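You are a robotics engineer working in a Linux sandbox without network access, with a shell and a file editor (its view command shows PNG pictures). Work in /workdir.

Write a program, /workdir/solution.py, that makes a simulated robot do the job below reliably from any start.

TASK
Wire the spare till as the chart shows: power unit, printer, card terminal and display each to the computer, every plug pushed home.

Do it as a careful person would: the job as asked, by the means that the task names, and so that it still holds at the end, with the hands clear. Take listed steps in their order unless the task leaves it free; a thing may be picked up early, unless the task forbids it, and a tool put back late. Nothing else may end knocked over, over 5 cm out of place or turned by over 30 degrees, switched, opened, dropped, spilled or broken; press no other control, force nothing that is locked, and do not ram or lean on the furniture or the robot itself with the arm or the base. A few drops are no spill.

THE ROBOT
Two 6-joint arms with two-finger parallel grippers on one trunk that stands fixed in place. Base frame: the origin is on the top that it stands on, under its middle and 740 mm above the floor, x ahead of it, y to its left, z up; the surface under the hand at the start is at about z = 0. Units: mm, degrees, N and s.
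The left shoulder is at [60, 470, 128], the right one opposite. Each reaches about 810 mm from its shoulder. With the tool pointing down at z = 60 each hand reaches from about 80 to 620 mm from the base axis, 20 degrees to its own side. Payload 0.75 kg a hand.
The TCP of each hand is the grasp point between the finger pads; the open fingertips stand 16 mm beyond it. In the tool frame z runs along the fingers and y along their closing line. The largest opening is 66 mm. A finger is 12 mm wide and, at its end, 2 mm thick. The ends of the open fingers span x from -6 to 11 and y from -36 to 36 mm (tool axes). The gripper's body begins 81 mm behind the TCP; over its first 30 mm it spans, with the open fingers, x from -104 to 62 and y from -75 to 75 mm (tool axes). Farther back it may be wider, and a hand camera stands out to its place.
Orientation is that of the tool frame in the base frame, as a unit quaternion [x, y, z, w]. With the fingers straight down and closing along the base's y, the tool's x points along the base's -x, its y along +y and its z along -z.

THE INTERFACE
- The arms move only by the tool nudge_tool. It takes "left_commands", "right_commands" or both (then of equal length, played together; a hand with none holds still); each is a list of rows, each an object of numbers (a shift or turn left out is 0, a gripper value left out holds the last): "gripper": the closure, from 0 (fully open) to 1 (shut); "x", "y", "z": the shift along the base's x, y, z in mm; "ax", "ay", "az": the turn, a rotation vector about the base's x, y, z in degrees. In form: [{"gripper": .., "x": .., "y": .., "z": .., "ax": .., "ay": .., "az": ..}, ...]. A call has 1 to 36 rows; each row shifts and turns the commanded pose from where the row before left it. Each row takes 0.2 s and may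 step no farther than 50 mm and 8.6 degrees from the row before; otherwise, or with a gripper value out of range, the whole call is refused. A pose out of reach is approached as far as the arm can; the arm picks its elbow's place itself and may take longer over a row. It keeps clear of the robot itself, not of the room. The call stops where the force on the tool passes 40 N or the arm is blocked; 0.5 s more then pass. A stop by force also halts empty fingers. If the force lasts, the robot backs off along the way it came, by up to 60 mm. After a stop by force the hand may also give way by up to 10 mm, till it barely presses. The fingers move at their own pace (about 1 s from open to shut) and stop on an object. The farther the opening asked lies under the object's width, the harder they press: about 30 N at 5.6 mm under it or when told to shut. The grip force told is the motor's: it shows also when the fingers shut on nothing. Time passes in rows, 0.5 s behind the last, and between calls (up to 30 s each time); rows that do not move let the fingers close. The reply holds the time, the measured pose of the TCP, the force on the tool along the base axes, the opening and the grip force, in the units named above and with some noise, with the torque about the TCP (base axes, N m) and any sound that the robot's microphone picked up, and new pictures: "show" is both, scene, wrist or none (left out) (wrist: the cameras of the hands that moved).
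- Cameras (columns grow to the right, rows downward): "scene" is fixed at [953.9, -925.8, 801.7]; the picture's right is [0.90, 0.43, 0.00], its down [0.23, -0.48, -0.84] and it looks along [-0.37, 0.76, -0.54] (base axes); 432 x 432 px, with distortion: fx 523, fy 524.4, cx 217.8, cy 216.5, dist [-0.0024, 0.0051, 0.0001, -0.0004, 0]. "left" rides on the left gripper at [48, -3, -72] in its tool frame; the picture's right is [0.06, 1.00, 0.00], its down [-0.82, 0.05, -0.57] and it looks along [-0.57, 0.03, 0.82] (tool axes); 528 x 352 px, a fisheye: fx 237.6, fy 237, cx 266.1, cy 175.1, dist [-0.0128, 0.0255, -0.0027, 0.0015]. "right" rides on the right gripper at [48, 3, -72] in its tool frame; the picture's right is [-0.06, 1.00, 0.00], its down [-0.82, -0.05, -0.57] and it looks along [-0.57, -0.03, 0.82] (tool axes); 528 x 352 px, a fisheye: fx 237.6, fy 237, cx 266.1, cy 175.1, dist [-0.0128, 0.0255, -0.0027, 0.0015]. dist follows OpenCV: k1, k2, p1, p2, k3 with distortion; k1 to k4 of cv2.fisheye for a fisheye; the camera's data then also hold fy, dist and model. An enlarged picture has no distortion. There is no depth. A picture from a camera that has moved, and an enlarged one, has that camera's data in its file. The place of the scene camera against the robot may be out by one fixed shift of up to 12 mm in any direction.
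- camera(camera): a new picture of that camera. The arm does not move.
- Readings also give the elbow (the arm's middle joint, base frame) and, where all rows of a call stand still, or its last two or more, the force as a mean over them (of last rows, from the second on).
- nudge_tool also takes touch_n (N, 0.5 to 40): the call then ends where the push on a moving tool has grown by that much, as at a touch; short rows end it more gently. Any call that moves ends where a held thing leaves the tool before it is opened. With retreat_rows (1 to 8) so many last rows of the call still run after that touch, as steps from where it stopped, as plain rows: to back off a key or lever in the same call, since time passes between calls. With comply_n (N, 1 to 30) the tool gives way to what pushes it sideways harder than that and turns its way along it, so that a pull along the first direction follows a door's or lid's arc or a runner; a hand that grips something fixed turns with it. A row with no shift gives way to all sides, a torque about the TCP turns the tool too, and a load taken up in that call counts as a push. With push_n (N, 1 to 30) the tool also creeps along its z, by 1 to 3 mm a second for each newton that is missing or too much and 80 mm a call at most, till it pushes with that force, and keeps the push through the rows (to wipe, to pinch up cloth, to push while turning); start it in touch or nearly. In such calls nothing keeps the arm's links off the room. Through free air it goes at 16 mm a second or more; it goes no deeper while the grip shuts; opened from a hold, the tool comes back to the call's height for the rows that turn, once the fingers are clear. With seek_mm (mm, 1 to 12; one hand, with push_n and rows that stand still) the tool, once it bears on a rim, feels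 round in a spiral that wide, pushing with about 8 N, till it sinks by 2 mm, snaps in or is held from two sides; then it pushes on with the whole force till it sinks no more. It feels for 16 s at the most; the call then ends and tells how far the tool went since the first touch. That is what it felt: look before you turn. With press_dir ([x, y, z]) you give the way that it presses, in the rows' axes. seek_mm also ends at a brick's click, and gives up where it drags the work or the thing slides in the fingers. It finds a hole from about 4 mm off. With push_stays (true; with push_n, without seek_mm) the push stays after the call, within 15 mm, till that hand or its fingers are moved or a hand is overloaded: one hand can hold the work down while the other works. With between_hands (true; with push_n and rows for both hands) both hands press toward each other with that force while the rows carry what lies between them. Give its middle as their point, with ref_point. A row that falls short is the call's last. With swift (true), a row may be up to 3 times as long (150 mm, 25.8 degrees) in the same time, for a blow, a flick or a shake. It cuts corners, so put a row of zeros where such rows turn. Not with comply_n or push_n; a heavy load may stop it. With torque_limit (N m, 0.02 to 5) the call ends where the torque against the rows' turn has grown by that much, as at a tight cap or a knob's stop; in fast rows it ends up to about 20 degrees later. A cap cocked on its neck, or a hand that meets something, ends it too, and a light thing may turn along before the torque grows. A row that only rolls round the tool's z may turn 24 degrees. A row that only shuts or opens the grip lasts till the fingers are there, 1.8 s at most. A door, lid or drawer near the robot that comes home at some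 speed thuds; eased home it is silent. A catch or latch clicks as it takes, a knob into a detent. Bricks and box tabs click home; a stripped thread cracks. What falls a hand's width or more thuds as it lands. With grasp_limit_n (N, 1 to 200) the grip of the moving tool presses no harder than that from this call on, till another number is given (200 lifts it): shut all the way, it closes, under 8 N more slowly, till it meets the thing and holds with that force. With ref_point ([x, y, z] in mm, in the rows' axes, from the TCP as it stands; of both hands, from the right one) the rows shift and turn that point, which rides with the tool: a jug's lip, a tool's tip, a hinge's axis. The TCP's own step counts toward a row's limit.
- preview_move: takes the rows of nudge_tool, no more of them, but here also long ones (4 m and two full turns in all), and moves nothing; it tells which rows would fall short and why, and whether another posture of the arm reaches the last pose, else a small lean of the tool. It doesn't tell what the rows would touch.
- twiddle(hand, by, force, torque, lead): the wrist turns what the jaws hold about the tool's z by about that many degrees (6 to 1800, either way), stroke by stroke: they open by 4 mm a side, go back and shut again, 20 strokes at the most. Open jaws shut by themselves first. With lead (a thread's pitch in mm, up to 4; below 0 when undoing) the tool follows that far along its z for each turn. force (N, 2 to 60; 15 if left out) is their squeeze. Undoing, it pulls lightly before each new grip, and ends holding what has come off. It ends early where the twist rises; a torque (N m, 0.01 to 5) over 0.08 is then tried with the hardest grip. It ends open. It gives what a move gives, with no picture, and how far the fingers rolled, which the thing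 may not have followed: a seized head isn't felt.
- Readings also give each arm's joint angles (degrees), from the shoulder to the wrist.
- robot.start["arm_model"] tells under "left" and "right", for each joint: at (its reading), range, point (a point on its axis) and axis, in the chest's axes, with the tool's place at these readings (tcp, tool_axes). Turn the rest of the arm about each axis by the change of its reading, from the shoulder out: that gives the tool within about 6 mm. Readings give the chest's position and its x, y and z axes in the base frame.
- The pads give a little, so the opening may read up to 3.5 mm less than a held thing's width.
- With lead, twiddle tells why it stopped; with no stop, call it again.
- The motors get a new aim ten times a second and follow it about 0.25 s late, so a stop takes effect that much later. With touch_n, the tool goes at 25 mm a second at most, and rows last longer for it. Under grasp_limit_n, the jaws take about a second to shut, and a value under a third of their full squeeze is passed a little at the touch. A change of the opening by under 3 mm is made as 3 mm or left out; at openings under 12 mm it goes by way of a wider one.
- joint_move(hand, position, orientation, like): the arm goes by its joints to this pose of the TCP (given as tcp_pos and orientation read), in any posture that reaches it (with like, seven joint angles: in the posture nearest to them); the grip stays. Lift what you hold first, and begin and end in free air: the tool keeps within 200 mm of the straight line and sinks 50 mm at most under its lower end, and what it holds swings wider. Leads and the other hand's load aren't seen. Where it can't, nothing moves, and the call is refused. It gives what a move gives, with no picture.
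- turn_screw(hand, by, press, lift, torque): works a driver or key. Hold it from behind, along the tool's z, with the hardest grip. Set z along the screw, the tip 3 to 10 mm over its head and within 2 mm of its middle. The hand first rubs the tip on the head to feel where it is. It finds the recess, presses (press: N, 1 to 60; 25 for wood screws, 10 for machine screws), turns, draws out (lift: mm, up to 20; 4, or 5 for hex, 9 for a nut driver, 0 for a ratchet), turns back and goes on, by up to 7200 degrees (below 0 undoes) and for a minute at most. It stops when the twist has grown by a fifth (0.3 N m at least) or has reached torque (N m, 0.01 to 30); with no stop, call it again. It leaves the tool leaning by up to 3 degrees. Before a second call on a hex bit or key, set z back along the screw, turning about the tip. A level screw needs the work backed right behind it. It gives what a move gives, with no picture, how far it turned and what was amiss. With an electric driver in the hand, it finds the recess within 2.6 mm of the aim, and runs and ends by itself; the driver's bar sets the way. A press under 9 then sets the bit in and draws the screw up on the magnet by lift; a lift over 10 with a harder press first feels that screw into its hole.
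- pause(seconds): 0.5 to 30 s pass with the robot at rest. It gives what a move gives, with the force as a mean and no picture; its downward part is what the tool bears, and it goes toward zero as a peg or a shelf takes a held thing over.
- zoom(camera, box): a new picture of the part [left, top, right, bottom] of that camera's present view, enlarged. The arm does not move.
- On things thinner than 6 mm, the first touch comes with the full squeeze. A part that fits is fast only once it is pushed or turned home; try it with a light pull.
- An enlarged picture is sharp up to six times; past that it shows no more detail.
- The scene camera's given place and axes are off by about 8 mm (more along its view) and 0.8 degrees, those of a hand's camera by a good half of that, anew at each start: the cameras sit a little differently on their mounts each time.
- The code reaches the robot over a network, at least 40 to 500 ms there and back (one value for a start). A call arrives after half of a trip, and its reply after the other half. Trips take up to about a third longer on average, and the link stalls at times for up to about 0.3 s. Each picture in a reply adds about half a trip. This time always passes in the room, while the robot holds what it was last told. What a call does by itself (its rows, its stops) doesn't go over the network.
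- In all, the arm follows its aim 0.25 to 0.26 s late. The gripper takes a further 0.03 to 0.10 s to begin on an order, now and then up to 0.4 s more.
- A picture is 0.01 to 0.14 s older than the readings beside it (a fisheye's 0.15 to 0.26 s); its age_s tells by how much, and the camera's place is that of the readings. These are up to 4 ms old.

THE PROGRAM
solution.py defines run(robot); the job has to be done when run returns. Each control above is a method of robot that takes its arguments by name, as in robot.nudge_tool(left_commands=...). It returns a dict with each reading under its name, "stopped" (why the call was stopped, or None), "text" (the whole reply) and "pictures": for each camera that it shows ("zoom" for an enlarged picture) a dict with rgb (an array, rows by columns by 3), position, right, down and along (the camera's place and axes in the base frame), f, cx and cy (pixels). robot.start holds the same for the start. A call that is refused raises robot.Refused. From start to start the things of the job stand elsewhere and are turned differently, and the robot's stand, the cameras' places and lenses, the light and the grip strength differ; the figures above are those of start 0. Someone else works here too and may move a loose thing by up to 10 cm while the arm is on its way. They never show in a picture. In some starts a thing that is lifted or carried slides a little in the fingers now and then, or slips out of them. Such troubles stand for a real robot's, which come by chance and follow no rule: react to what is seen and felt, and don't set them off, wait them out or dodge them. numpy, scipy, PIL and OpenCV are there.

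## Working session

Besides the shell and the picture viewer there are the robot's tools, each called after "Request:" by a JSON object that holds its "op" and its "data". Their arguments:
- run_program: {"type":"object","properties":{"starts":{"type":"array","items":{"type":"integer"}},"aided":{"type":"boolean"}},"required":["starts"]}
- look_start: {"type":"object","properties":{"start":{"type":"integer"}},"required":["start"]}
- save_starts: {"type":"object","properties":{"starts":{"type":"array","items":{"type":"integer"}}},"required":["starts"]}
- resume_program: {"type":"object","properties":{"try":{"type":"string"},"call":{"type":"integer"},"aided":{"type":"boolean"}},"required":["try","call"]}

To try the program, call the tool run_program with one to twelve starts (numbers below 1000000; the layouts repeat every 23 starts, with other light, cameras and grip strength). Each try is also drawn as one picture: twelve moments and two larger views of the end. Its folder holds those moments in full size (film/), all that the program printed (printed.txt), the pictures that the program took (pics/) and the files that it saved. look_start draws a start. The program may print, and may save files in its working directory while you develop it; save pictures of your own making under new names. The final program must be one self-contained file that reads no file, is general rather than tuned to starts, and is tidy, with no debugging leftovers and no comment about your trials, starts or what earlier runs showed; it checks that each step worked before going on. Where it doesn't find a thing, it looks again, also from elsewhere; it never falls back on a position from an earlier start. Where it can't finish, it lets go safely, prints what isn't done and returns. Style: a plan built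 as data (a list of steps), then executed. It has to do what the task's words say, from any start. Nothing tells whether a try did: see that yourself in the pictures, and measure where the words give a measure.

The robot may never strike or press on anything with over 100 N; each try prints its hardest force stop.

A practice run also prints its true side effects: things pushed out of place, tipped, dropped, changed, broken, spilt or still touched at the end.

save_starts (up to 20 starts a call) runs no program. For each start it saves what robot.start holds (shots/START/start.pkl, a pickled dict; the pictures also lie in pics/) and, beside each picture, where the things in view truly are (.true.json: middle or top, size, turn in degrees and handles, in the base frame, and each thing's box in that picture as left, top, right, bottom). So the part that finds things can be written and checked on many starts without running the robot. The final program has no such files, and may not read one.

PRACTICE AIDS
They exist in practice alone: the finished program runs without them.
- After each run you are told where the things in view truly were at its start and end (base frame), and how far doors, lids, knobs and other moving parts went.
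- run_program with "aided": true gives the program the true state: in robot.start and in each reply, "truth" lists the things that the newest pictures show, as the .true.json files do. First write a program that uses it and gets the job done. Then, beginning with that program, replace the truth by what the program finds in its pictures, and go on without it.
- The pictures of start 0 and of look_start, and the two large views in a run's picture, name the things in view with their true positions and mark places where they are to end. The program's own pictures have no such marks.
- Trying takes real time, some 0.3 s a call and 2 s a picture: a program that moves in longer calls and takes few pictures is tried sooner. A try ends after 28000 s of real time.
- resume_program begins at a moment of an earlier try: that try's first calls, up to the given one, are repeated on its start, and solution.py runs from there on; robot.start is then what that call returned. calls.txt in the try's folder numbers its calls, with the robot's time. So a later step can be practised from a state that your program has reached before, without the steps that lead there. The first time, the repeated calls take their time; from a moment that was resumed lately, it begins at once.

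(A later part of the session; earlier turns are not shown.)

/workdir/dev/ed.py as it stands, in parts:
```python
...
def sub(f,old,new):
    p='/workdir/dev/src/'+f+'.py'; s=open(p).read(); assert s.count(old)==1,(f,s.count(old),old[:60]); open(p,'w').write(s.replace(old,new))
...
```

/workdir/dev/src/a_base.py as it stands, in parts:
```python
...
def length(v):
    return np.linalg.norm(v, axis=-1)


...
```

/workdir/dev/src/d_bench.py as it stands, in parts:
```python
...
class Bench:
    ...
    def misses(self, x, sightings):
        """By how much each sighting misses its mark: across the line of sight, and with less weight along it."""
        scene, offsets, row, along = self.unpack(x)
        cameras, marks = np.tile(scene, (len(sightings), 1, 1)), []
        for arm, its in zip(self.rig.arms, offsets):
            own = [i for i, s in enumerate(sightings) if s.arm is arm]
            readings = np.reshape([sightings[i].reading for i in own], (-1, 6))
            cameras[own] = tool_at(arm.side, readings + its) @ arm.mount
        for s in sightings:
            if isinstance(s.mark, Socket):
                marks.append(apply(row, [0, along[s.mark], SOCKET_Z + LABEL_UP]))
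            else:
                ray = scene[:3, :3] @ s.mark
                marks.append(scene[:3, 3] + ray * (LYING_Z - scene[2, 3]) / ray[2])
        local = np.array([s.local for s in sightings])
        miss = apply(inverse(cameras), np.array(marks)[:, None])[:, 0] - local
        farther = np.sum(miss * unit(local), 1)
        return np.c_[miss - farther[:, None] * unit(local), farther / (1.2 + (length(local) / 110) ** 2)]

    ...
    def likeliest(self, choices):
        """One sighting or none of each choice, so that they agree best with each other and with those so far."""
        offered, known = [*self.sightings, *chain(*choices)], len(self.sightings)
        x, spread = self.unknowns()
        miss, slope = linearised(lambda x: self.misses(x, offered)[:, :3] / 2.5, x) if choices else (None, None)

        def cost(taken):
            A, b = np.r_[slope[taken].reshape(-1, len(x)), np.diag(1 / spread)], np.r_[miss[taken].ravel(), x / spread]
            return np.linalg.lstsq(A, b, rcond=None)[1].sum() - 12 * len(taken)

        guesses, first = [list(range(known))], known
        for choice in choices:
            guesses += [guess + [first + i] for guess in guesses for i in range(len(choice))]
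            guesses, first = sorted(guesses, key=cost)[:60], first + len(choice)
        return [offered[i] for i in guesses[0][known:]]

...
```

```bash
cd /workdir/dev; cat > e.py <<'E'
from ed import *
sub('d_bench','''across the line of sight, and with less weight along it."""''','''across the line of sight and, from close by, along it."""''')
sub('d_bench','farther / (1.2 + (length(local) / 110) ** 2)]','0.45 * farther * (length(local) < 130)]')
sub('d_bench','''        offered, known = [''','''        if not choices:
            return []
        offered, known = [''')
sub('d_bench',' if choices else (None, None)','')
E
python e.py; ./mk.sh ''; timeout 200 python ca.py '055*' a | cut -c5-; cat src/e_grips.py
```

```text
start248 8 8 | l 5+12/17 old 17 | r 5+12/23 old 18 res 0.4 8.6 new [2.1 1.2] old [2.  1.7] 2s
start247 8 8 | l 5+13/18 old 19 | r 6+10/16 old 19 res 0.4 2.5 new [5.8 2.8] old [3.1 2.1] 2s
start245 8 8 | l 5+15/20 old 15 | r 2+21/24 old 17 res 0.4 8.5 new [1.8 1.9] old [0.8 3. ] 3s
start243 8 8 | l 4+13/17 old 19 | r 2+17/21 old 14 res 0.3 5.2 new [1.7 2.9] old [2.1 2.6] 2s
start242 8 8 | l 7+13/20 old 20 | r 7+10/17 old 18 res 0.4 1.6 new [1.3 1.4] old [1.6 1.8] 2s
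start241 8 8 | l 6+14/20 old 17 | r 7+10/18 old 18 res 0.3 7.9 new [1.2 1. ] old [1.9 1.2] 2s
start240 8 7 | l 5+10/16 old 1 | r 6+8/16 old 15 res 0.4 2.8 new [26.2 30.8] old [26.6 29.2] 2s
start238 8 8 | l 8+14/22 old 21 | r 7+12/19 old 19 res 0.5 8.5 new [4.9 2.6] old [4.  2.6] 2s
start237 8 8 | l 6+13/19 old 17 | r 5+15/24 old 14 res 0.6 7.6 new [5.3 4.4] old [4.1 3.4] 2s
start229 8 8 | l 6+14/20 old 17 | r 6+10/18 old 15 res 0.4 1.9 new [1. 2.] old [0.9 2. ] 2s
start228 8 8 | l 6+11/18 old 17 | r 7+12/20 old 17 res 0.4 1.0 new [1.9 1.6] old [1.3 0.8] 2s
start227 8 8 | l 5+15/21 old 19 | r 7+13/21 old 21 res 0.4 2.5 new [0.9 2.9] old [1.4 2.5] 2s
# ------------------------------------------------------------------------------------ choosing grips

PAD = shift(3.5, 0, 12)  # the middle of what the fingertips grip, in the tool's frame
REAR = -9.0  # where a plug is gripped to be pushed in, from its middle
FINGER_EDGE = np.linspace(*finger_rings(0)[0, [0, -1], 0], 74)  # the slanting one that faces a device's top edge
HOVER = 42.0
SAG = 2.5  # how far a plug's tip dips as the arm gives under the push
UNREADY = 1.5  # the cost of a plug that has to be moved before it can be plugged in
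SPOT_AXES = range(-195, -44, 15), range(-300, 301, 15), range(-110, 111, 10)  # x, y and yaw before a socket

# How the hand stands to a plug. Roll and skew only serve to reach it: the jaws turn the plug as they shut.
Grip = namedtuple("Grip", "along heading lean roll skew")
# How a socket is served: the arm, its wrist's roll, the leans with their costs, and the cost of each spot.
Entry = namedtuple("Entry", "arm roll leans readiness")
Move = namedtuple("Move", "arm socket plug grip spots")  # with no spots, the plug goes into its socket


def rear_grip(lean):
    """A grip to push a plug in. The more the fingers lean over the device, the farther back they have to be."""
    return Grip(REAR - np.clip(lean / 2, 0, 2), 0, lean, 0, 0)


def jaw_gap(colour, grip):
    return 2 * BODY[colour][1] + 13 + np.abs(grip.skew) / 3


def above_table(tool, gap, room=1.3):
    """The pose, raised as far as keeps the fingertips off the table."""
    lowest = apply(tool, finger_rings(gap)[:, 0].reshape(-1, 3))[..., 2].min(-1)
    return shift(z=np.maximum(room - lowest, 0)) @ tool


def gripping(colour, plug, grip):
    """The tool's pose to take a plug that lies on the table. A grip far back is as much higher, too."""
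    pads = plug @ shift(grip.along, 0, max(REAR - grip.along, 0))
    tool = pads @ turn(Z, grip.skew) @ turn(X, grip.roll) @ pointing_down(grip.heading, grip.lean)
    return above_table(tool @ inverse(PAD), 2 * BODY[colour][1] + 10)


def hold_of(colour, grip):
    """The tool's pose in the frame of the plug, once the jaws have shut."""
    return shift(z=-LYING_Z) @ gripping(colour, shift(z=LYING_Z), grip._replace(roll=0, skew=0))


def tip_of(colour):
    return shift(BODY[colour][0] + TIP[colour][0])


def options(*choices):
    return np.array(list(product(*choices)), float).T


def shortfall(room, enough):
    """A cost that grows from 0 at enough room to 1 at none, and steeply beyond."""
    return np.maximum(1 - room / enough, 0) ** 2 + 10 * np.maximum(-room / enough, 0)


def best_entry(bench, arm, socket, hold):
    """How a held plug is best tilted about its tip to go home, what that costs, and the wrist's roll there."""
    pitch, roll = options(range(-6, 7), range(-20, 21, 5) if socket.colour == "red" else [0])
    tilts = turn(Y, pitch - SAG) @ turn(X, roll)
    tools = bench.socket_pose(socket) @ shift(TIP[socket.colour][0]) @ tilts @ inverse(tip_of(socket.colour)) @ hold
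    joints = joints_for(arm.side, tools)
    cost = (shortfall(arm_clearance(bench.obstacles(), arm.side, joints, 2 * BODY[socket.colour][1]), 6)
            + shortfall(clearance(bench.housings(), apply(tools, FINGER_EDGE)), 5)
            + shortfall(arm.reach_room(tools) - 7, 9) + shortfall(arm.joint_room(joints) - 1, 6)
            + (pitch / 3) ** 2 + np.abs(roll) / 50)
    return cost.min(), tilts[cost.argmin()], joints[cost.argmin(), 5]


def entry_choices(bench, socket):
    """For each arm and each lean of its grip: the cost of serving a socket, that arm and lean, and the wrist's roll."""
    for arm, lean in product(bench.rig.arms, range(-20, 15, 2)):
        cost, _, roll = best_entry(bench, arm, socket, hold_of(socket.colour, rear_grip(lean)))
        yield cost + abs(lean) / 100, arm, lean, roll


def sprung(plugs, mates, side):
    """Plugs that lie free, turned as far as their springy cord turns them against the table's friction."""
    chord = (plugs - mates)[..., :2, 3]
    splay = 1.35 * np.degrees(np.arcsin(np.clip((length(chord) - LEAD_WIDTH) / 400, 0, 1)))
    off = wrap(bearing(chord) + side * (splay - 90) - yaw_of(plugs))
    return plugs @ turn(Z, off - np.clip(off, -25, 25))


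def nearness(tree, points, reach):
    """From 1 on one of the tree's points to 0 that far from all of them."""
    return np.maximum(1 - tree.query(points[..., :2], distance_upper_bound=np.max(reach))[0] / reach, 0) ** 2


class Router:
    """Finds the next move that brings a lead's plugs nearer to their sockets. Costs count in extra moves."""

    def __init__(self, bench, colour, chance):
        self.bench, self.colour, self.chance = bench, colour, chance
        self.boxes = bench.obstacles()
        left, right = bench.sockets(colour)
        self.mate, self.side = {left: right, right: left}, {left: 1, right: -1}
        self.entries = {socket: self.find_entry(socket) for socket in (left, right) if socket not in bench.filled}
        self.others = bench.clutter(colour)

    def strain(self, arm, tool):
        """Joint angles for a pose near the table, and the cost of being close to the arm's limits there."""
        joints = joints_for(arm.side, tool)
        reach = arm.reach_room(shift(z=15) @ tool) - 2
        return joints, 0.5 * (shortfall(reach, 14) + shortfall(arm.joint_room(joints) - 1, 6))

    def crowding(self, arm, joints):
        return 0.5 * shortfall(arm_clearance(self.boxes, arm.side, joints, 2 * BODY[self.colour][1] + 18) - 2, 8)

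    def find_entry(self, socket):
        choices = list(entry_choices(self.bench, socket))
        least, arm, best, roll = min(choices, key=lambda choice: choice[0])
        if least > 4:
            raise Trouble("neither hand reaches the socket")
        leans = {lean: cost - least for cost, its, lean, _ in choices if its is arm and cost < least + 0.5}
        x, y, yaw = np.meshgrid(*SPOT_AXES, indexing="ij")
        spots = self.bench.socket_pose(socket) @ flat(x, y, LYING_Z - SOCKET_Z, yaw)
        readiness = np.full(x.shape, UNREADY)
        for lean in {best, min(leans)}:
            joints, cost = self.strain(arm, gripping(self.colour, spots, rear_grip(lean)))
            cost += leans[lean]
            better = (cost < readiness) & (np.abs(joints[..., 5] - roll) < 150)
            cost[better] += self.crowding(arm, joints[better])
            readiness[better] = np.minimum(cost, readiness)[better]
        return Entry(arm, roll, leans, gaussian_filter(readiness, (0.7, 0.7, 1.2)))

    def clutter(self, plugs):
        points = apply(plugs, lattice((-26, REAR, 6, 22), [0], [0]))
        return nearness(self.others, points, [22, 36, 26, 20]) @ [0.6, 2.5, 1, 0.5]

    def to_go(self, socket, plugs):
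        """The cost of getting a plug that lies like this into its socket."""
        entry, local = self.entries[socket], inverse(self.bench.socket_pose(socket)) @ plugs.reshape(-1, 4, 4)
        x, y, yaw = place = local[:, 0, 3], local[:, 1, 3], yaw_of(local)
        index = [(value - axis.start) / axis.step for value, axis in zip(place, SPOT_AXES)]
        cost = map_coordinates(entry.readiness, index, order=1, cval=UNREADY) + np.hypot(x + 70, y) / 600 + np.abs(yaw) / 400
        beyond = np.maximum(stretch(entry.arm.side, plugs) - 650, 0)
        return cost.reshape(plugs.shape[:-2]) + beyond / 80 + self.clutter(plugs)

    def afterwards(self, first, plugs):
        """The same for the lead's other plug, once the first is in."""
        second, seated = self.mate[first], self.bench.seated_pose(first)
        local = apply(inverse(seated), plugs[..., :3, 3])
        hemmed_in = np.clip((55 - self.side[second] * local[..., 1]) / 35, 0, 1.5)
        dragged = np.maximum(length(local) - 260, 0) / 100
        return self.to_go(second, sprung(plugs, seated, self.side[second])) + hemmed_in + dragged

    def outlook(self, plugs):
        """The cost of finishing the lead, with its loose plugs given by their sockets."""
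        if len(plugs) == 1:
            (socket, plug), = plugs.items()
            return self.afterwards(self.mate[socket], plug)
        return np.minimum(*(self.to_go(a, plugs[a]) + self.afterwards(a, plugs[b]) for a, b in permutations(plugs)))

    def lay_costs(self, lays):
        return self.outlook({socket: lays @ shift(0, side * LEAD_WIDTH / 2, LYING_Z) for socket, side in self.side.items()})

    def loose_plugs(self):
        """The loose plugs by their sockets, such that the lead does not cross itself."""
        def crossing(plugs):
            return sum(side * apply(inverse(a), b[:3, 3])[1] for side, a, b in zip((1, -1), plugs, plugs[::-1]))

        return dict(zip(self.entries, min(permutations(self.bench.plugs), key=crossing)))

    def spots(self, socket):
        """Places to put a socket's plug down, with their costs."""
        plugs, mate, side = self.loose_plugs(), self.mate[socket], self.side[socket]
        x, y, yaw = options((62, 78, 95, 115, 140), range(-400, 401, 16), range(60, 301, 12))
        spots = self.bench.row @ flat(x, y, LYING_Z, yaw)
        spots = spots[clearance(self.boxes, apply(spots, [[-30, 0, 0], [0, 0, 0], [28, 0, 0]])) > 25]
        if mate in plugs:
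            cost = self.outlook({socket: sprung(spots, plugs[mate], side), mate: sprung(plugs[mate], spots, -side)})
            cost += np.maximum(length((spots - plugs[mate])[:, :3, 3]) - 240, 0) / 100
        else:
            cost = self.outlook({socket: spots})
        cord, way = self.bench.cords[self.colour], inverse(plugs[socket]) @ spots
        own = cKDTree(cord[length(cord - plugs[socket][:3, 3]) > 40, :2])
        cost += 0.4 * nearness(own, spots[:, :3, 3], 30) + length(way[:, :3, 3]) / 1000 + np.abs(yaw_of(way)) / 800
        return spots, cost + self.chance(len(spots))

    def set_down(self, arm, hold, wrist_roll, spots, spot_costs):
        """The best pose in which to let go of a held plug, with its cost."""
        rolls = np.array([0, -12, 12, -24, 24])
        tools = above_table(spots[:, None] @ turn(X, rolls) @ hold, 2 * BODY[self.colour][1] + 10, 2)
        joints, cost = self.strain(arm, tools)
        cost += spot_costs[:, None] + (rolls / 40) ** 2 + shortfall(170 - np.abs(joints[..., 5] - wrist_roll), 20)
        best = np.argsort(cost, axis=None)[:150]
        cost = cost.ravel()[best] + self.crowding(arm, joints.reshape(-1, 6)[best])
        return cost.min(), tools.reshape(-1, 4, 4)[best[cost.argmin()]]

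    def best_grip(self, arm, plug, along, heading, lean):
        roll, skew = options((0, -5, 5, -10, 10), (0, -9, 9, -18, 18, -27, 27))
        joints, cost = self.strain(arm, gripping(self.colour, plug, Grip(along, heading, lean, roll, skew)))
        cost += self.crowding(arm, joints) + 0.3 * (roll / 10) ** 2 + 0.2 * (skew / 18) ** 2
        i = cost.argmin()
        return cost[i] + self.chance(1)[0], Grip(along, heading, lean, roll[i], skew[i]), joints[i, 5]

    def moves(self, socket, plugs, detour):
        """The ways to take a socket's plug, to plug it in or to put it elsewhere, each with its cost."""
        entry, plug, mate = self.entries[socket], plugs[socket], self.mate[socket]
        rest = self.afterwards(socket, plugs[mate]) if mate in plugs else 0
        for lean, extra in entry.leans.items():
            cost, grip, roll = self.best_grip(entry.arm, plug, *rear_grip(lean)[:3])
            if cost < 0.6 + detour and abs(roll - entry.roll) < 190:
                yield cost + extra + rest + 0.6 * (grip.roll / 10) ** 2, Move(entry.arm, socket, plug, grip, None)
        spots = self.spots(socket)
        for arm, heading, lean in product(self.bench.rig.arms, (0, 180), (-37, -25, -12, 0, 12, 25, 37)):
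            cost, grip, roll = self.best_grip(arm, plug, -2, heading, lean)
            if cost < 1:
                onward = self.set_down(arm, hold_of(self.colour, grip), roll, *spots)[0]
                if onward < 12:
                    yield detour + cost + onward + 0.25 * (lean / 37) ** 2, Move(arm, socket, plug, grip, spots)

    def next_move(self, detour):
        """The best move, given the cost of one that does not plug in."""
        plugs = self.loose_plugs()
        moves = [move for socket in plugs for move in self.moves(socket, plugs, detour)]
        return min(moves, key=lambda move: move[0])[1] if moves else None


# ------------------------------------------------------------------------------------- carrying leads

FINGERTIP, PINCH_GAP = shift(3.5, 0, 16), 18.0

# In the frame of a slack lead, which is between its plugs: its points, and the way of its bend as it is laid.
SLACK_LEAD = np.r_[lattice(range(25, -201, -15), (-25, 25), [0]), lattice([-222], (-15, 15), [0])]
LAYING = shift([38, 38, -20, -90, -148, -194, -220, -BEND_BACK], 0, [305, 250, 218, 180, 138, 90, 45, 8])
LIFTING = shift([0, 0, 25, 70, 110], 0, [0, HOVER, 140, 230, 305])  # from where the bend lay

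# A hold on a cord: where, how its normal is turned from the lead's heading, how the hand stands, and the lift.
Pinch = namedtuple("Pinch", "cost arm spot off heading lean lift")
Haul = namedtuple("Haul", "cost pinch lay swing laying final")


def cheapest(hauls):
    return min((haul for haul in hauls if haul.cost < 12), key=lambda haul: haul.cost, default=None)


def within_reach(arm, tools):
    """The poses, tilted about the fingertips towards the shoulder as far as the arm's reach demands."""
    points = (tools @ FINGERTIP)[..., :3, 3]
    pivot = flat(*np.moveaxis(points, -1, 0), bearing(points - shoulder(arm.side)))
    local, tilt = inverse(pivot) @ tools, np.zeros(tools.shape[:-2])
    for _ in range(14):
        tilt += np.clip((14 - arm.reach_room(pivot @ turn(Y, -tilt) @ local)) / 3.7, 0, 8)
    return pivot @ turn(Y, -tilt) @ local


def pinching(arm, places, heading, lean):
    """The tool's poses to hold a cord at these frames. It leans less once it is well off the table."""
    lean = lean * np.interp(places[..., 2, 3], (60, 250), (1, 0.25))
    return within_reach(arm, places @ pointing_down(heading, lean) @ inverse(FINGERTIP))


class Hauler:
    """Plans how a whole lead is lifted by its bend and laid down slack, clear of the others."""

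    def __init__(self, bench, colour, chance):
        self.bench, self.colour, self.chance = bench, colour, chance
        self.boxes, self.others = bench.obstacles(), bench.clutter(colour)

    def way_costs(self, arm, tools):
        """The cost of following poses, which run along the last of their axes."""
        joints = joints_for(arm.side, tools)
        steps = np.diff(joints, axis=-2)
        cost = 0.5 * (shortfall(arm.reach_room(tools), 8) + shortfall(arm.joint_room(joints) - 1, 8)
                      + shortfall(np.minimum(85 - np.abs(joints[..., 3]), joints[..., 4] - 25), 15)).max(-1)
        cost += 9 * (np.abs(steps).max((-1, -2), initial=0) > 90)
        fair = cost < 2
        passed = np.concatenate([joints, *(joints[..., 1:, :] - share * steps for share in (0.33, 0.67))], -2)[fair]
        cost[fair] += 0.5 * shortfall(arm_clearance(self.boxes, arm.side, passed, PINCH_GAP) - 3, 12).max(-1)
        return cost

    def pinch_costs(self, arm, lifts):
        """For the ways of lifting a cord, the costs and poses of each stand of the hand, and those stands."""
        heading, lean = options((-90, 90), range(-48, 49, 12))
        tools = pinching(arm, lifts[:, None], heading[:, None], lean[:, None])
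        roll = np.degrees(np.arcsin(tools[:, :, 0, 2, Y]))
        cluttered = nearness(self.others, apply(lifts[:, 0], lattice((-10, 0, 10), [0], [0])), 16).sum(-1)
        cost = self.way_costs(arm, tools) + (roll / 22) ** 4 + (roll / 40) ** 2 + 0.25 * (lean / 48) ** 2
        return cost + cluttered[:, None], tools, heading, lean

    def pieces(self, points):
        """About each of these points: the cord's middle, its bearing, and a cost if it is not a single line."""
        cord = self.bench.cords[self.colour]
        pieces = [cord[length(cord - point) < 12] for point in points]
        _, sizes, axes = np.linalg.svd([np.cov(piece.T, bias=True) + np.eye(3) / 9 for piece in pieces])
        return np.array([piece.mean(0) for piece in pieces]), bearing(axes[:, 0]), 3 * (sizes[:, 1] / sizes[:, 0]) ** 2

    def pinches(self, arm, bend):
        """The arm's best holds near the bend, with the camera on either side."""
        cord = self.bench.cords[self.colour]
        near = cord[length(cord - bend[:3, 3]) < 22]
        spots, bearings, extra = self.pieces(near[np.argsort(near @ bend[:3, Y])][::len(near) // 8 + 1])
        offs = (bearings - yaw_of(bend)) % 180 - 90
        lifts = flat(*spots.T[:2], 0, yaw_of(bend))[:, None] @ LIFTING @ turn(Z, offs)[:, None]
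        points, aloft = lifts[..., :3, 3], np.array([[0], [0], [0.5], [1], [1]])
        outward = (points - shoulder(arm.side)) * [1, 1, 0]
        points -= aloft * np.maximum(length(outward) - 670, 0)[..., None] * unit(outward)
        if self.bench.local(bend[:3, 3])[0] > 0:
            points += aloft * np.maximum(75 - self.bench.local(points)[..., :1], 0) * self.bench.row[:3, X]
        cost, tools, heading, lean = self.pinch_costs(arm, lifts)
        cost = np.where(cost < 1.5, cost, np.inf)
        cost += (extra + length(spots - bend[:3, 3]) / 80 + (offs / 100) ** 2 + self.chance(len(spots)))[:, None]
        for way in (-90, 90):
            i, j = np.unravel_index(np.where(heading == way, cost, np.inf).argmin(), cost.shape)
            if np.isfinite(cost[i, j]):
                yield Pinch(cost[i, j], arm, spots[i], offs[i], heading[j], lean[j], tools[i, j])

    def tugs(self, wanted):
        """Each arm's best way to draw the cord, held near a point, to open table on its own side."""
        bench, cord = self.bench, self.bench.cords[self.colour]
        cord = cord[bench.local(cord)[:, 0] < TABLE_FRONT - 8]
        for plug in bench.plugs:
            cord = cord[length(cord - plug[:3, 3]) > 45]
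        if len(cord) < 50:
            return
        spots, bearings, extra = self.pieces(cord[::len(cord) // 70 + 1])
        x = bench.local(spots)[:, :1]
        inward = np.clip(x + 115 - bench.local(wanted)[0], 90, 140) - x
        for arm in bench.rig.arms:
            along = np.clip(bench.local(shoulder(arm.side) / 2)[1] - bench.local(wanted)[1], -70, 70)
            steps = shift(inward * [0, 0, 0.5, 1, 1], along * np.array([0, 0, 0, 1, 1]), [0, HOVER, 60, 60, 8])
            places = bench.row @ steps @ inverse(bench.row) @ flat(*spots.T[:2], 0, bearings + 90)[:, None]
            cost, tools, heading, lean = self.pinch_costs(arm, places)
            cost = np.where(cost < 1.5, cost, np.inf)
            cost += (extra + length(spots - wanted) / 150 + self.chance(len(spots)))[:, None]
            i, j = np.unravel_index(cost.argmin(), cost.shape)
            pinch = Pinch(cost[i, j], arm, spots[i], 0, heading[j], lean[j], tools[i, j, :2])
            yield Haul(pinch.cost, pinch, None, tools[i, j, 2:4], tools[i, j, 4:], False)

    def lays(self):
        """Places where the lead can lie, with the cost of what it lies on and of hanging over the edge."""
        x, y, yaw = options(range(-220, 201, 15), range(-620, 621, 20), range(0, 360, 15))
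        lays = self.bench.row @ flat(x, y, 0, yaw)[(x > 0) | (np.abs(y) > ROW_HALF)]
        x, y, _ = np.moveaxis(self.bench.local(apply(lays, [[35, 0, 0], [-BEND_BACK, 0, 0]])), -1, 0)
        margins = np.minimum(TABLE_FRONT - x, TABLE_HALF - 25 - np.abs(y))
        fits = (margins > [92, -55]).all(1) & (x > -280).all(1)  # a plug over the edge would drag its lead down
        lays, overhang = lays[fits], np.maximum([130, 15] - margins[fits], 0).sum(1)
        points = apply(lays, SLACK_LEAD)
        free = (clearance(self.boxes, points) > 15) & (clearance(self.boxes, apply(lays, [[35, 0, 20]])) > 42)
        for side in SIDES:
            free &= length((points - shoulder(side))[..., :2]).min(1) > 140
        return lays[free], (overhang / 200 + nearness(self.others, points, 20).mean(1))[free]

    def swing(self, arm, ends):
        """The ends of a swing, raised so that the hanging plugs pass over the devices, and its cost."""
        ways = []
        for rise in (0, 40, 80, 120):
            raised = within_reach(arm, shift(z=rise) @ ends)
            joints = arm.course(*joints_for(arm.side, raised), 25)
            plugs = apply(tool_at(arm.side, joints), FINGERTIP[None, :3, 3]) - [0, 0, BEND_BACK + 25]
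            room = min(arm_clearance(self.boxes, arm.side, joints, 0).min(), clearance(self.boxes, plugs).min() - 15)
            ways.append((0.3 * (shortfall(room, 20) + shortfall(arm.joint_room(joints).min(), 8)) + rise / 400, raised))
            if room > 20:
                break
        return min(ways, key=lambda way: way[0])

    def layings(self, pinch, lays, costs, final):
        """The best ways to lay the lead from this hold."""
        arm, best = pinch.arm, np.argsort(costs)[:80]
        places = lays[best, None] @ LAYING @ turn(Z, pinch.off)
        tangent = pointing_down(pinch.heading, pinch.lean)[Y, :3]
        for share in (1, 0.3):
            tools = pinching(arm, places, pinch.heading, share * pinch.lean)
            astray = (inverse(places) @ tools)[..., :3, :3] @ tangent
            cost = (pinch.cost + costs[best] + self.way_costs(arm, tools) + 0.5 * astray[:, -1, 2] ** 2
                    + (wrap(bearing(astray) - 90) ** 2).max(1) / 50 ** 2)
            for i in np.argsort(cost)[:6]:
                extra, swing = self.swing(arm, np.array([pinch.lift[-1], tools[i, 0]]))
                yield Haul(cost[i] + extra, pinch, lays[best[i]], swing, tools[i], final[best[i]])

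    def hauls(self, bend, goal_costs, relay_cost):
        """Ways straight to where the goal costs least, or to where the other hand can take the lead on."""
        lays, costs = self.lays()
        goals, bends = costs + goal_costs(lays) + self.chance(len(lays)), lays @ shift(-BEND_BACK)
        effort = {arm: sum((np.maximum(stretch(arm.side, T) - 600, 0) / 150) ** 4 + shortfall(stretch(arm.side, T) - 120, 100)
                           for T in (lays @ LAYING[0], bends)) for arm in self.bench.rig.arms}
        for arm, other in permutations(effort):
            pinches = list(self.pinches(arm, bend))
            shared = (effort[arm] < 1) & (stretch(other.side, bends) < 730) & bool(pinches)
            relayed = np.where(shared, costs + relay_cost + (goals + effort[other]).min(), np.inf)
            relayed[shared] += 1.5 * self.pinch_costs(other, bends[shared, None])[0].min(1)
            relayed += np.maximum(stretch(other.side, bends) - 600, 0) / 300 + nearness(self.others, bends[:, :3, 3], 40)
            for pinch in pinches:
                yield from self.layings(pinch, lays, np.minimum(goals, relayed) + effort[arm], goals < relayed)
```

Request:
{"op": "run_program", "data": {"starts": [240,239,216,230,231,232,233,234,235,236,244,246], "aided": true}}

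```text
start 240: the program ran to its end; ended at 2239 s after 1398 calls; force stops 0; side effects: none; picture: runs/056_start240/film.png
truly, at the start (base frame, mm): red lead middle [509.0, 74.0, 3.0]; red plug middle [547.0, -52.0, 6.0], turned -174.0 degrees; red plug middle [499.0, -58.0, 6.0], turned -174.0 degrees; blue lead middle [589.0, 242.0, 3.0]; blue plug middle [630.0, 116.0, 6.0], turned -172.0 degrees; blue plug middle [582.0, 110.0, 6.0], turned -172.0 degrees; yellow lead middle [497.0, -326.0, 3.0]; yellow plug middle [487.0, -193.0, 6.0], turned 15.0 degrees; yellow plug middle [440.0, -205.0, 6.0], turned 15.0 degrees; green lead middle [651.0, -328.0, 2.0]; green plug middle [623.0, -199.0, 6.0], turned 23.0 degrees; green plug middle [579.0, -218.0, 6.0], turned 23.0 degrees; wiring chart middle [168.0, -125.0, 210.0], turned 88.0 degrees
truly, at the end (base frame, mm): red lead middle [557.0, -244.0, 15.0]; red plug middle [441.0, -360.0, 35.0], turned 91.0 degrees; red plug middle [441.0, -128.0, 35.0], turned 90.0 degrees; blue lead middle [340.0, -55.0, 48.0]; blue plug middle [263.0, 123.0, 6.0], turned 16.0 degrees; blue plug middle [495.0, -108.0, 23.0], turned -42.0 degrees; yellow lead middle [566.0, 53.0, 17.0]; yellow plug middle [439.0, 129.0, 36.0], turned 88.0 degrees; yellow plug middle [439.0, -24.0, 36.0], turned 89.0 degrees; green lead middle [559.0, 138.0, 18.0]; green plug middle [441.0, 250.0, 36.0], turned 89.0 degrees; green plug middle [441.0, 28.0, 36.0], turned 90.0 degrees

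start 239: the program ran to its end; ended at 1910 s after 1313 calls; force stops 5, the hardest at 50 N; side effects: spare blue lead is still touched; picture: runs/056_start239/film.png
truly, at the start (base frame, mm): red lead middle [115.0, -237.0, 3.0]; red plug middle [91.0, -107.0, 6.0], turned 0.0 degrees; red plug middle [139.0, -107.0, 6.0], turned 0.0 degrees; blue lead middle [29.0, -233.0, 3.0]; blue plug middle [5.0, -104.0, 6.0], turned 0.0 degrees; blue plug middle [53.0, -104.0, 6.0], turned 0.0 degrees; yellow lead middle [146.0, 227.0, 3.0]; yellow plug middle [105.0, 108.0, 6.0], turned 157.0 degrees; yellow plug middle [150.0, 89.0, 6.0], turned 157.0 degrees; green lead middle [-17.0, 244.0, 3.0]; green plug middle [-31.0, 113.0, 6.0], turned -175.0 degrees; green plug middle [17.0, 117.0, 6.0], turned -175.0 degrees; wiring chart middle [472.0, 43.0, 210.0], turned -88.0 degrees
truly, at the end (base frame, mm): red lead middle [43.0, 143.0, 15.0]; red plug middle [160.0, 260.0, 35.0], turned -90.0 degrees; red plug middle [158.0, 28.0, 36.0], turned -90.0 degrees; blue lead middle [35.0, 69.0, 36.0]; blue plug middle [159.0, 144.0, 36.0], turned -87.0 degrees; blue plug middle [159.0, -23.0, 36.0], turned -94.0 degrees; yellow lead middle [36.0, -166.0, 17.0]; yellow plug middle [161.0, -230.0, 36.0], turned -90.0 degrees; yellow plug middle [161.0, -76.0, 36.0], turned -90.0 degrees; green lead middle [185.0, -612.0, 3.0]; green plug middle [281.0, -525.0, 6.0], turned -31.0 degrees; green plug middle [226.0, -479.0, 6.0], turned -30.0 degrees

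start 216: the program ran to its end; ended at 1931 s after 1444 calls; force stops 1, the hardest at 42 N; side effects: spare blue lead is still touched; picture: runs/056_start216/film.png
truly, at the start (base frame, mm): red lead middle [115.0, -237.0, 3.0]; red plug middle [91.0, -107.0, 6.0], turned 0.0 degrees; red plug middle [139.0, -107.0, 6.0], turned 0.0 degrees; blue lead middle [29.0, -233.0, 3.0]; blue plug middle [5.0, -104.0, 6.0], turned 0.0 degrees; blue plug middle [53.0, -104.0, 6.0], turned 0.0 degrees; yellow lead middle [146.0, 227.0, 3.0]; yellow plug middle [105.0, 108.0, 6.0], turned 157.0 degrees; yellow plug middle [150.0, 89.0, 6.0], turned 157.0 degrees; green lead middle [-17.0, 244.0, 3.0]; green plug middle [-31.0, 113.0, 6.0], turned -175.0 degrees; green plug middle [17.0, 117.0, 6.0], turned -175.0 degrees; wiring chart middle [472.0, 43.0, 210.0], turned -88.0 degrees
truly, at the end (base frame, mm): red lead middle [44.0, 141.0, 14.0]; red plug middle [159.0, 260.0, 35.0], turned -90.0 degrees; red plug middle [160.0, 28.0, 36.0], turned -90.0 degrees; blue lead middle [35.0, 71.0, 36.0]; blue plug middle [159.0, 145.0, 36.0], turned -89.0 degrees; blue plug middle [159.0, -23.0, 36.0], turned -93.0 degrees; yellow lead middle [36.0, -167.0, 16.0]; yellow plug middle [161.0, -230.0, 36.0], turned -89.0 degrees; yellow plug middle [161.0, -76.0, 36.0], turned -90.0 degrees; green lead middle [208.0, -609.0, 3.0]; green plug middle [306.0, -520.0, 6.0], turned -33.0 degrees; green plug middle [259.0, -485.0, 6.0], turned -34.0 degrees

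start 230: the program ran to its end; ended at 1409 s after 839 calls; force stops 0; side effects: none; picture: runs/056_start230/film.png
truly, at the start (base frame, mm): red lead middle [473.0, 280.0, 3.0]; red plug middle [504.0, 152.0, 6.0], turned -177.0 degrees; red plug middle [456.0, 149.0, 6.0], turned -177.0 degrees; blue lead middle [555.0, 243.0, 3.0]; blue plug middle [614.0, 124.0, 6.0], turned -164.0 degrees; blue plug middle [567.0, 111.0, 6.0], turned -164.0 degrees; yellow lead middle [526.0, -241.0, 3.0]; yellow plug middle [531.0, -108.0, 6.0], turned 8.0 degrees; yellow plug middle [484.0, -114.0, 6.0], turned 8.0 degrees; green lead middle [575.0, -120.0, 3.0]; green plug middle [563.0, 11.0, 6.0], turned 13.0 degrees; green plug middle [517.0, 0.0, 6.0], turned 13.0 degrees; wiring chart middle [169.0, -50.0, 210.0], turned 86.0 degrees
truly, at the end (base frame, mm): red lead middle [557.0, -193.0, 17.0]; red plug middle [441.0, -310.0, 36.0], turned 91.0 degrees; red plug middle [440.0, -78.0, 36.0], turned 90.0 degrees; blue lead middle [564.0, -111.0, 19.0]; blue plug middle [441.0, -195.0, 37.0], turned 90.0 degrees; blue plug middle [441.0, -26.0, 36.0], turned 89.0 degrees; yellow lead middle [565.0, 102.0, 16.0]; yellow plug middle [439.0, 180.0, 35.0], turned 90.0 degrees; yellow plug middle [439.0, 26.0, 36.0], turned 91.0 degrees; green lead middle [559.0, 192.0, 18.0]; green plug middle [441.0, 300.0, 36.0], turned 90.0 degrees; green plug middle [441.0, 78.0, 36.0], turned 90.0 degrees

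start 231: the program ran to its end; ended at 1338 s after 889 calls; force stops 0; side effects: none; picture: runs/056_start231/film.png
truly, at the start (base frame, mm): red lead middle [459.0, 217.0, 3.0]; red plug middle [515.0, 109.0, 6.0], turned -147.0 degrees; red plug middle [475.0, 82.0, 6.0], turned -147.0 degrees; blue lead middle [642.0, 111.0, 3.0]; blue plug middle [617.0, -18.0, 6.0], turned 158.0 degrees; blue plug middle [572.0, -1.0, 6.0], turned 158.0 degrees; yellow lead middle [554.0, -330.0, 4.0]; yellow plug middle [526.0, -197.0, 6.0], turned 20.0 degrees; yellow plug middle [483.0, -219.0, 6.0], turned 20.0 degrees; green lead middle [586.0, -346.0, 3.0]; green plug middle [626.0, -220.0, 6.0], turned -7.0 degrees; green plug middle [579.0, -215.0, 6.0], turned -5.0 degrees; wiring chart middle [150.0, 80.0, 210.0], turned 92.0 degrees
truly, at the end (base frame, mm): red lead middle [555.0, -254.0, 17.0]; red plug middle [441.0, -360.0, 35.0], turned 91.0 degrees; red plug middle [440.0, -128.0, 35.0], turned 90.0 degrees; blue lead middle [564.0, -160.0, 16.0]; blue plug middle [441.0, -245.0, 36.0], turned 90.0 degrees; blue plug middle [441.0, -76.0, 36.0], turned 90.0 degrees; yellow lead middle [565.0, 50.0, 16.0]; yellow plug middle [439.0, 129.0, 36.0], turned 89.0 degrees; yellow plug middle [439.0, -24.0, 36.0], turned 90.0 degrees; green lead middle [559.0, 140.0, 18.0]; green plug middle [441.0, 250.0, 36.0], turned 90.0 degrees; green plug middle [441.0, 28.0, 36.0], turned 91.0 degrees

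start 232: the program ran to its end; ended at 1461 s after 872 calls; force stops 0; side effects: none; picture: runs/056_start232/film.png
truly, at the start (base frame, mm): red lead middle [548.0, 146.0, 4.0]; red plug middle [523.0, 16.0, 6.0], turned 158.0 degrees; red plug middle [478.0, 34.0, 6.0], turned 159.0 degrees; blue lead middle [562.0, 226.0, 3.0]; blue plug middle [639.0, 128.0, 6.0], turned -163.0 degrees; blue plug middle [584.0, 84.0, 6.0], turned -160.0 degrees; yellow lead middle [461.0, -224.0, 3.0]; yellow plug middle [515.0, -111.0, 6.0], turned -30.0 degrees; yellow plug middle [474.0, -87.0, 6.0], turned -30.0 degrees; green lead middle [571.0, -316.0, 3.0]; green plug middle [610.0, -189.0, 6.0], turned -6.0 degrees; green plug middle [562.0, -184.0, 6.0], turned -6.0 degrees; wiring chart middle [142.0, -141.0, 210.0], turned 89.0 degrees
truly, at the end (base frame, mm): red lead middle [557.0, -243.0, 15.0]; red plug middle [441.0, -360.0, 35.0], turned 91.0 degrees; red plug middle [441.0, -128.0, 35.0], turned 90.0 degrees; blue lead middle [564.0, -160.0, 16.0]; blue plug middle [441.0, -245.0, 36.0], turned 90.0 degrees; blue plug middle [441.0, -76.0, 36.0], turned 90.0 degrees; yellow lead middle [563.0, 69.0, 16.0]; yellow plug middle [439.0, 129.0, 36.0], turned 89.0 degrees; yellow plug middle [439.0, -24.0, 36.0], turned 90.0 degrees; green lead middle [559.0, 140.0, 19.0]; green plug middle [441.0, 250.0, 36.0], turned 90.0 degrees; green plug middle [441.0, 28.0, 37.0], turned 90.0 degrees

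start 233: the program ran to its end; ended at 1519 s after 984 calls; force stops 0; side effects: none; picture: runs/056_start233/film.png
truly, at the start (base frame, mm): red lead middle [459.0, 30.0, 3.0]; red plug middle [511.0, -83.0, 6.0], turned -153.0 degrees; red plug middle [468.0, -105.0, 6.0], turned -153.0 degrees; blue lead middle [600.0, 164.0, 3.0]; blue plug middle [626.0, 34.0, 6.0], turned -179.0 degrees; blue plug middle [578.0, 33.0, 6.0], turned -179.0 degrees; yellow lead middle [475.0, -337.0, 4.0]; yellow plug middle [499.0, -207.0, 6.0], turned -5.0 degrees; yellow plug middle [452.0, -205.0, 6.0], turned 0.0 degrees; green lead middle [545.0, -327.0, 4.0]; green plug middle [619.0, -219.0, 6.0], turned -26.0 degrees; green plug middle [578.0, -198.0, 6.0], turned -19.0 degrees; wiring chart middle [173.0, -184.0, 210.0], turned 77.0 degrees
truly, at the end (base frame, mm): red lead middle [556.0, -302.0, 17.0]; red plug middle [440.0, -410.0, 35.0], turned 90.0 degrees; red plug middle [440.0, -178.0, 35.0], turned 90.0 degrees; blue lead middle [564.0, -209.0, 17.0]; blue plug middle [441.0, -295.0, 36.0], turned 90.0 degrees; blue plug middle [441.0, -126.0, 36.0], turned 90.0 degrees; yellow lead middle [565.0, 4.0, 16.0]; yellow plug middle [439.0, 80.0, 36.0], turned 90.0 degrees; yellow plug middle [439.0, -74.0, 36.0], turned 90.0 degrees; green lead middle [559.0, 90.0, 15.0]; green plug middle [441.0, 200.0, 35.0], turned 89.0 degrees; green plug middle [441.0, -22.0, 35.0], turned 90.0 degrees

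start 234: the program ran to its end; ended at 1539 s after 981 calls; force stops 1, the hardest at 40 N; side effects: none; picture: runs/056_start234/film.png
truly, at the start (base frame, mm): red lead middle [465.0, 233.0, 3.0]; red plug middle [519.0, 116.0, 6.0], turned -160.0 degrees; red plug middle [474.0, 100.0, 6.0], turned -160.0 degrees; blue lead middle [564.0, 105.0, 3.0]; blue plug middle [623.0, -11.0, 6.0], turned -159.0 degrees; blue plug middle [578.0, -28.0, 6.0], turned -159.0 degrees; yellow lead middle [470.0, -319.0, 3.0]; yellow plug middle [535.0, -208.0, 6.0], turned -29.0 degrees; yellow plug middle [493.0, -184.0, 6.0], turned -29.0 degrees; green lead middle [616.0, -306.0, 3.0]; green plug middle [636.0, -176.0, 6.0], turned 2.0 degrees; green plug middle [588.0, -177.0, 6.0], turned 2.0 degrees; wiring chart middle [127.0, -69.0, 210.0], turned 92.0 degrees
truly, at the end (base frame, mm): red lead middle [557.0, -248.0, 16.0]; red plug middle [441.0, -360.0, 35.0], turned 91.0 degrees; red plug middle [440.0, -128.0, 35.0], turned 90.0 degrees; blue lead middle [562.0, -166.0, 12.0]; blue plug middle [441.0, -245.0, 36.0], turned 91.0 degrees; blue plug middle [441.0, -76.0, 35.0], turned 90.0 degrees; yellow lead middle [563.0, 68.0, 16.0]; yellow plug middle [439.0, 130.0, 36.0], turned 90.0 degrees; yellow plug middle [439.0, -24.0, 36.0], turned 90.0 degrees; green lead middle [559.0, 139.0, 17.0]; green plug middle [441.0, 250.0, 35.0], turned 90.0 degrees; green plug middle [441.0, 28.0, 36.0], turned 90.0 degrees

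start 235: the program ran to its end; ended at 1303 s after 903 calls; force stops 0; side effects: none; picture: runs/056_start235/film.png
truly, at the start (base frame, mm): red lead middle [483.0, 240.0, 3.0]; red plug middle [512.0, 111.0, 6.0], turned -178.0 degrees; red plug middle [464.0, 109.0, 6.0], turned -178.0 degrees; blue lead middle [596.0, 166.0, 3.0]; blue plug middle [619.0, 36.0, 6.0], turned 180.0 degrees; blue plug middle [571.0, 36.0, 6.0], turned 180.0 degrees; yellow lead middle [457.0, -311.0, 3.0]; yellow plug middle [502.0, -194.0, 6.0], turned -25.0 degrees; yellow plug middle [459.0, -173.0, 6.0], turned -25.0 degrees; green lead middle [578.0, -170.0, 3.0]; green plug middle [559.0, -39.0, 6.0], turned 19.0 degrees; green plug middle [514.0, -55.0, 6.0], turned 19.0 degrees; wiring chart middle [176.0, -150.0, 210.0], turned 84.0 degrees
truly, at the end (base frame, mm): red lead middle [557.0, -245.0, 16.0]; red plug middle [440.0, -360.0, 36.0], turned 90.0 degrees; red plug middle [441.0, -128.0, 35.0], turned 90.0 degrees; blue lead middle [563.0, -162.0, 13.0]; blue plug middle [441.0, -245.0, 36.0], turned 90.0 degrees; blue plug middle [441.0, -76.0, 36.0], turned 89.0 degrees; yellow lead middle [562.0, 70.0, 16.0]; yellow plug middle [439.0, 130.0, 36.0], turned 89.0 degrees; yellow plug middle [439.0, -24.0, 36.0], turned 90.0 degrees; green lead middle [559.0, 140.0, 18.0]; green plug middle [441.0, 250.0, 36.0], turned 90.0 degrees; green plug middle [441.0, 28.0, 36.0], turned 90.0 degrees

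start 236: the program ran to its end; ended at 1414 s after 892 calls; force stops 0; side effects: none; picture: runs/056_start236/film.png
truly, at the start (base frame, mm): red lead middle [465.0, 224.0, 3.0]; red plug middle [478.0, 93.0, 6.0], turned 175.0 degrees; red plug middle [430.0, 97.0, 6.0], turned 175.0 degrees; blue lead middle [497.0, 66.0, 3.0]; blue plug middle [452.0, 21.0, 6.0], turned -151.0 degrees; blue plug middle [410.0, -2.0, 6.0], turned -152.0 degrees; yellow lead middle [464.0, -264.0, 3.0]; yellow plug middle [454.0, -131.0, 6.0], turned 15.0 degrees; yellow plug middle [408.0, -142.0, 6.0], turned 14.0 degrees; green lead middle [422.0, -360.0, 4.0]; green plug middle [470.0, -242.0, 6.0], turned -1.0 degrees; green plug middle [402.0, -221.0, 6.0], turned 0.0 degrees; wiring chart middle [140.0, -137.0, 210.0], turned 96.0 degrees
truly, at the end (base frame, mm): red lead middle [507.0, -243.0, 16.0]; red plug middle [391.0, -360.0, 36.0], turned 90.0 degrees; red plug middle [391.0, -128.0, 35.0], turned 91.0 degrees; blue lead middle [471.0, -223.0, 17.0]; blue plug middle [391.0, -244.0, 36.0], turned 91.0 degrees; blue plug middle [391.0, -76.0, 36.0], turned 90.0 degrees; yellow lead middle [515.0, 50.0, 16.0]; yellow plug middle [389.0, 130.0, 36.0], turned 89.0 degrees; yellow plug middle [389.0, -24.0, 36.0], turned 90.0 degrees; green lead middle [509.0, 140.0, 18.0]; green plug middle [391.0, 250.0, 36.0], turned 90.0 degrees; green plug middle [391.0, 28.0, 36.0], turned 90.0 degrees

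start 244: the program ran to its end; ended at 1756 s after 1117 calls; force stops 4, the hardest at 40 N; side effects: none; picture: runs/056_start244/film.png
truly, at the start (base frame, mm): red lead middle [464.0, 234.0, 3.0]; red plug middle [513.0, 122.0, 6.0], turned -153.0 degrees; red plug middle [470.0, 100.0, 6.0], turned -153.0 degrees; blue lead middle [553.0, 286.0, 3.0]; blue plug middle [606.0, 165.0, 6.0], turned -167.0 degrees; blue plug middle [559.0, 154.0, 6.0], turned -167.0 degrees; yellow lead middle [468.0, -149.0, 3.0]; yellow plug middle [533.0, -41.0, 6.0], turned -35.0 degrees; yellow plug middle [494.0, -14.0, 6.0], turned -35.0 degrees; green lead middle [593.0, -246.0, 3.0]; green plug middle [607.0, -114.0, 6.0], turned 5.0 degrees; green plug middle [559.0, -118.0, 6.0], turned 5.0 degrees; wiring chart middle [148.0, -89.0, 210.0], turned 87.0 degrees
truly, at the end (base frame, mm): red lead middle [556.0, -203.0, 15.0]; red plug middle [440.0, -310.0, 36.0], turned 90.0 degrees; red plug middle [441.0, -78.0, 35.0], turned 91.0 degrees; blue lead middle [571.0, -6.0, 4.0]; blue plug middle [473.0, -90.0, 6.0], turned 130.0 degrees; blue plug middle [485.0, -104.0, 6.0], turned 140.0 degrees; yellow lead middle [564.0, 117.0, 17.0]; yellow plug middle [439.0, 180.0, 36.0], turned 89.0 degrees; yellow plug middle [439.0, 26.0, 36.0], turned 90.0 degrees; green lead middle [559.0, 190.0, 18.0]; green plug middle [441.0, 300.0, 36.0], turned 90.0 degrees; green plug middle [441.0, 78.0, 36.0], turned 90.0 degrees

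start 246: the program ran to its end; ended at 1299 s after 888 calls; force stops 0; side effects: none; picture: runs/056_start246/film.png
truly, at the start (base frame, mm): red lead middle [466.0, 160.0, 3.0]; red plug middle [474.0, 25.0, 6.0], turned 157.0 degrees; red plug middle [430.0, 44.0, 6.0], turned 157.0 degrees; blue lead middle [536.0, 302.0, 3.0]; blue plug middle [547.0, 171.0, 6.0], turned 174.0 degrees; blue plug middle [499.0, 176.0, 6.0], turned 174.0 degrees; yellow lead middle [436.0, -219.0, 3.0]; yellow plug middle [459.0, -87.0, 6.0], turned 0.0 degrees; yellow plug middle [411.0, -88.0, 6.0], turned 0.0 degrees; green lead middle [538.0, -179.0, 3.0]; green plug middle [562.0, -49.0, 6.0], turned 0.0 degrees; green plug middle [514.0, -49.0, 6.0], turned 0.0 degrees; wiring chart middle [139.0, 6.0, 210.0], turned 92.0 degrees
truly, at the end (base frame, mm): red lead middle [505.0, -183.0, 16.0]; red plug middle [391.0, -310.0, 35.0], turned 90.0 degrees; red plug middle [390.0, -78.0, 36.0], turned 90.0 degrees; blue lead middle [514.0, -108.0, 17.0]; blue plug middle [391.0, -195.0, 35.0], turned 90.0 degrees; blue plug middle [391.0, -26.0, 36.0], turned 90.0 degrees; yellow lead middle [515.0, 104.0, 16.0]; yellow plug middle [389.0, 180.0, 36.0], turned 90.0 degrees; yellow plug middle [389.0, 26.0, 36.0], turned 91.0 degrees; green lead middle [509.0, 190.0, 17.0]; green plug middle [391.0, 300.0, 36.0], turned 90.0 degrees; green plug middle [391.0, 78.0, 36.0], turned 90.0 degrees
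```

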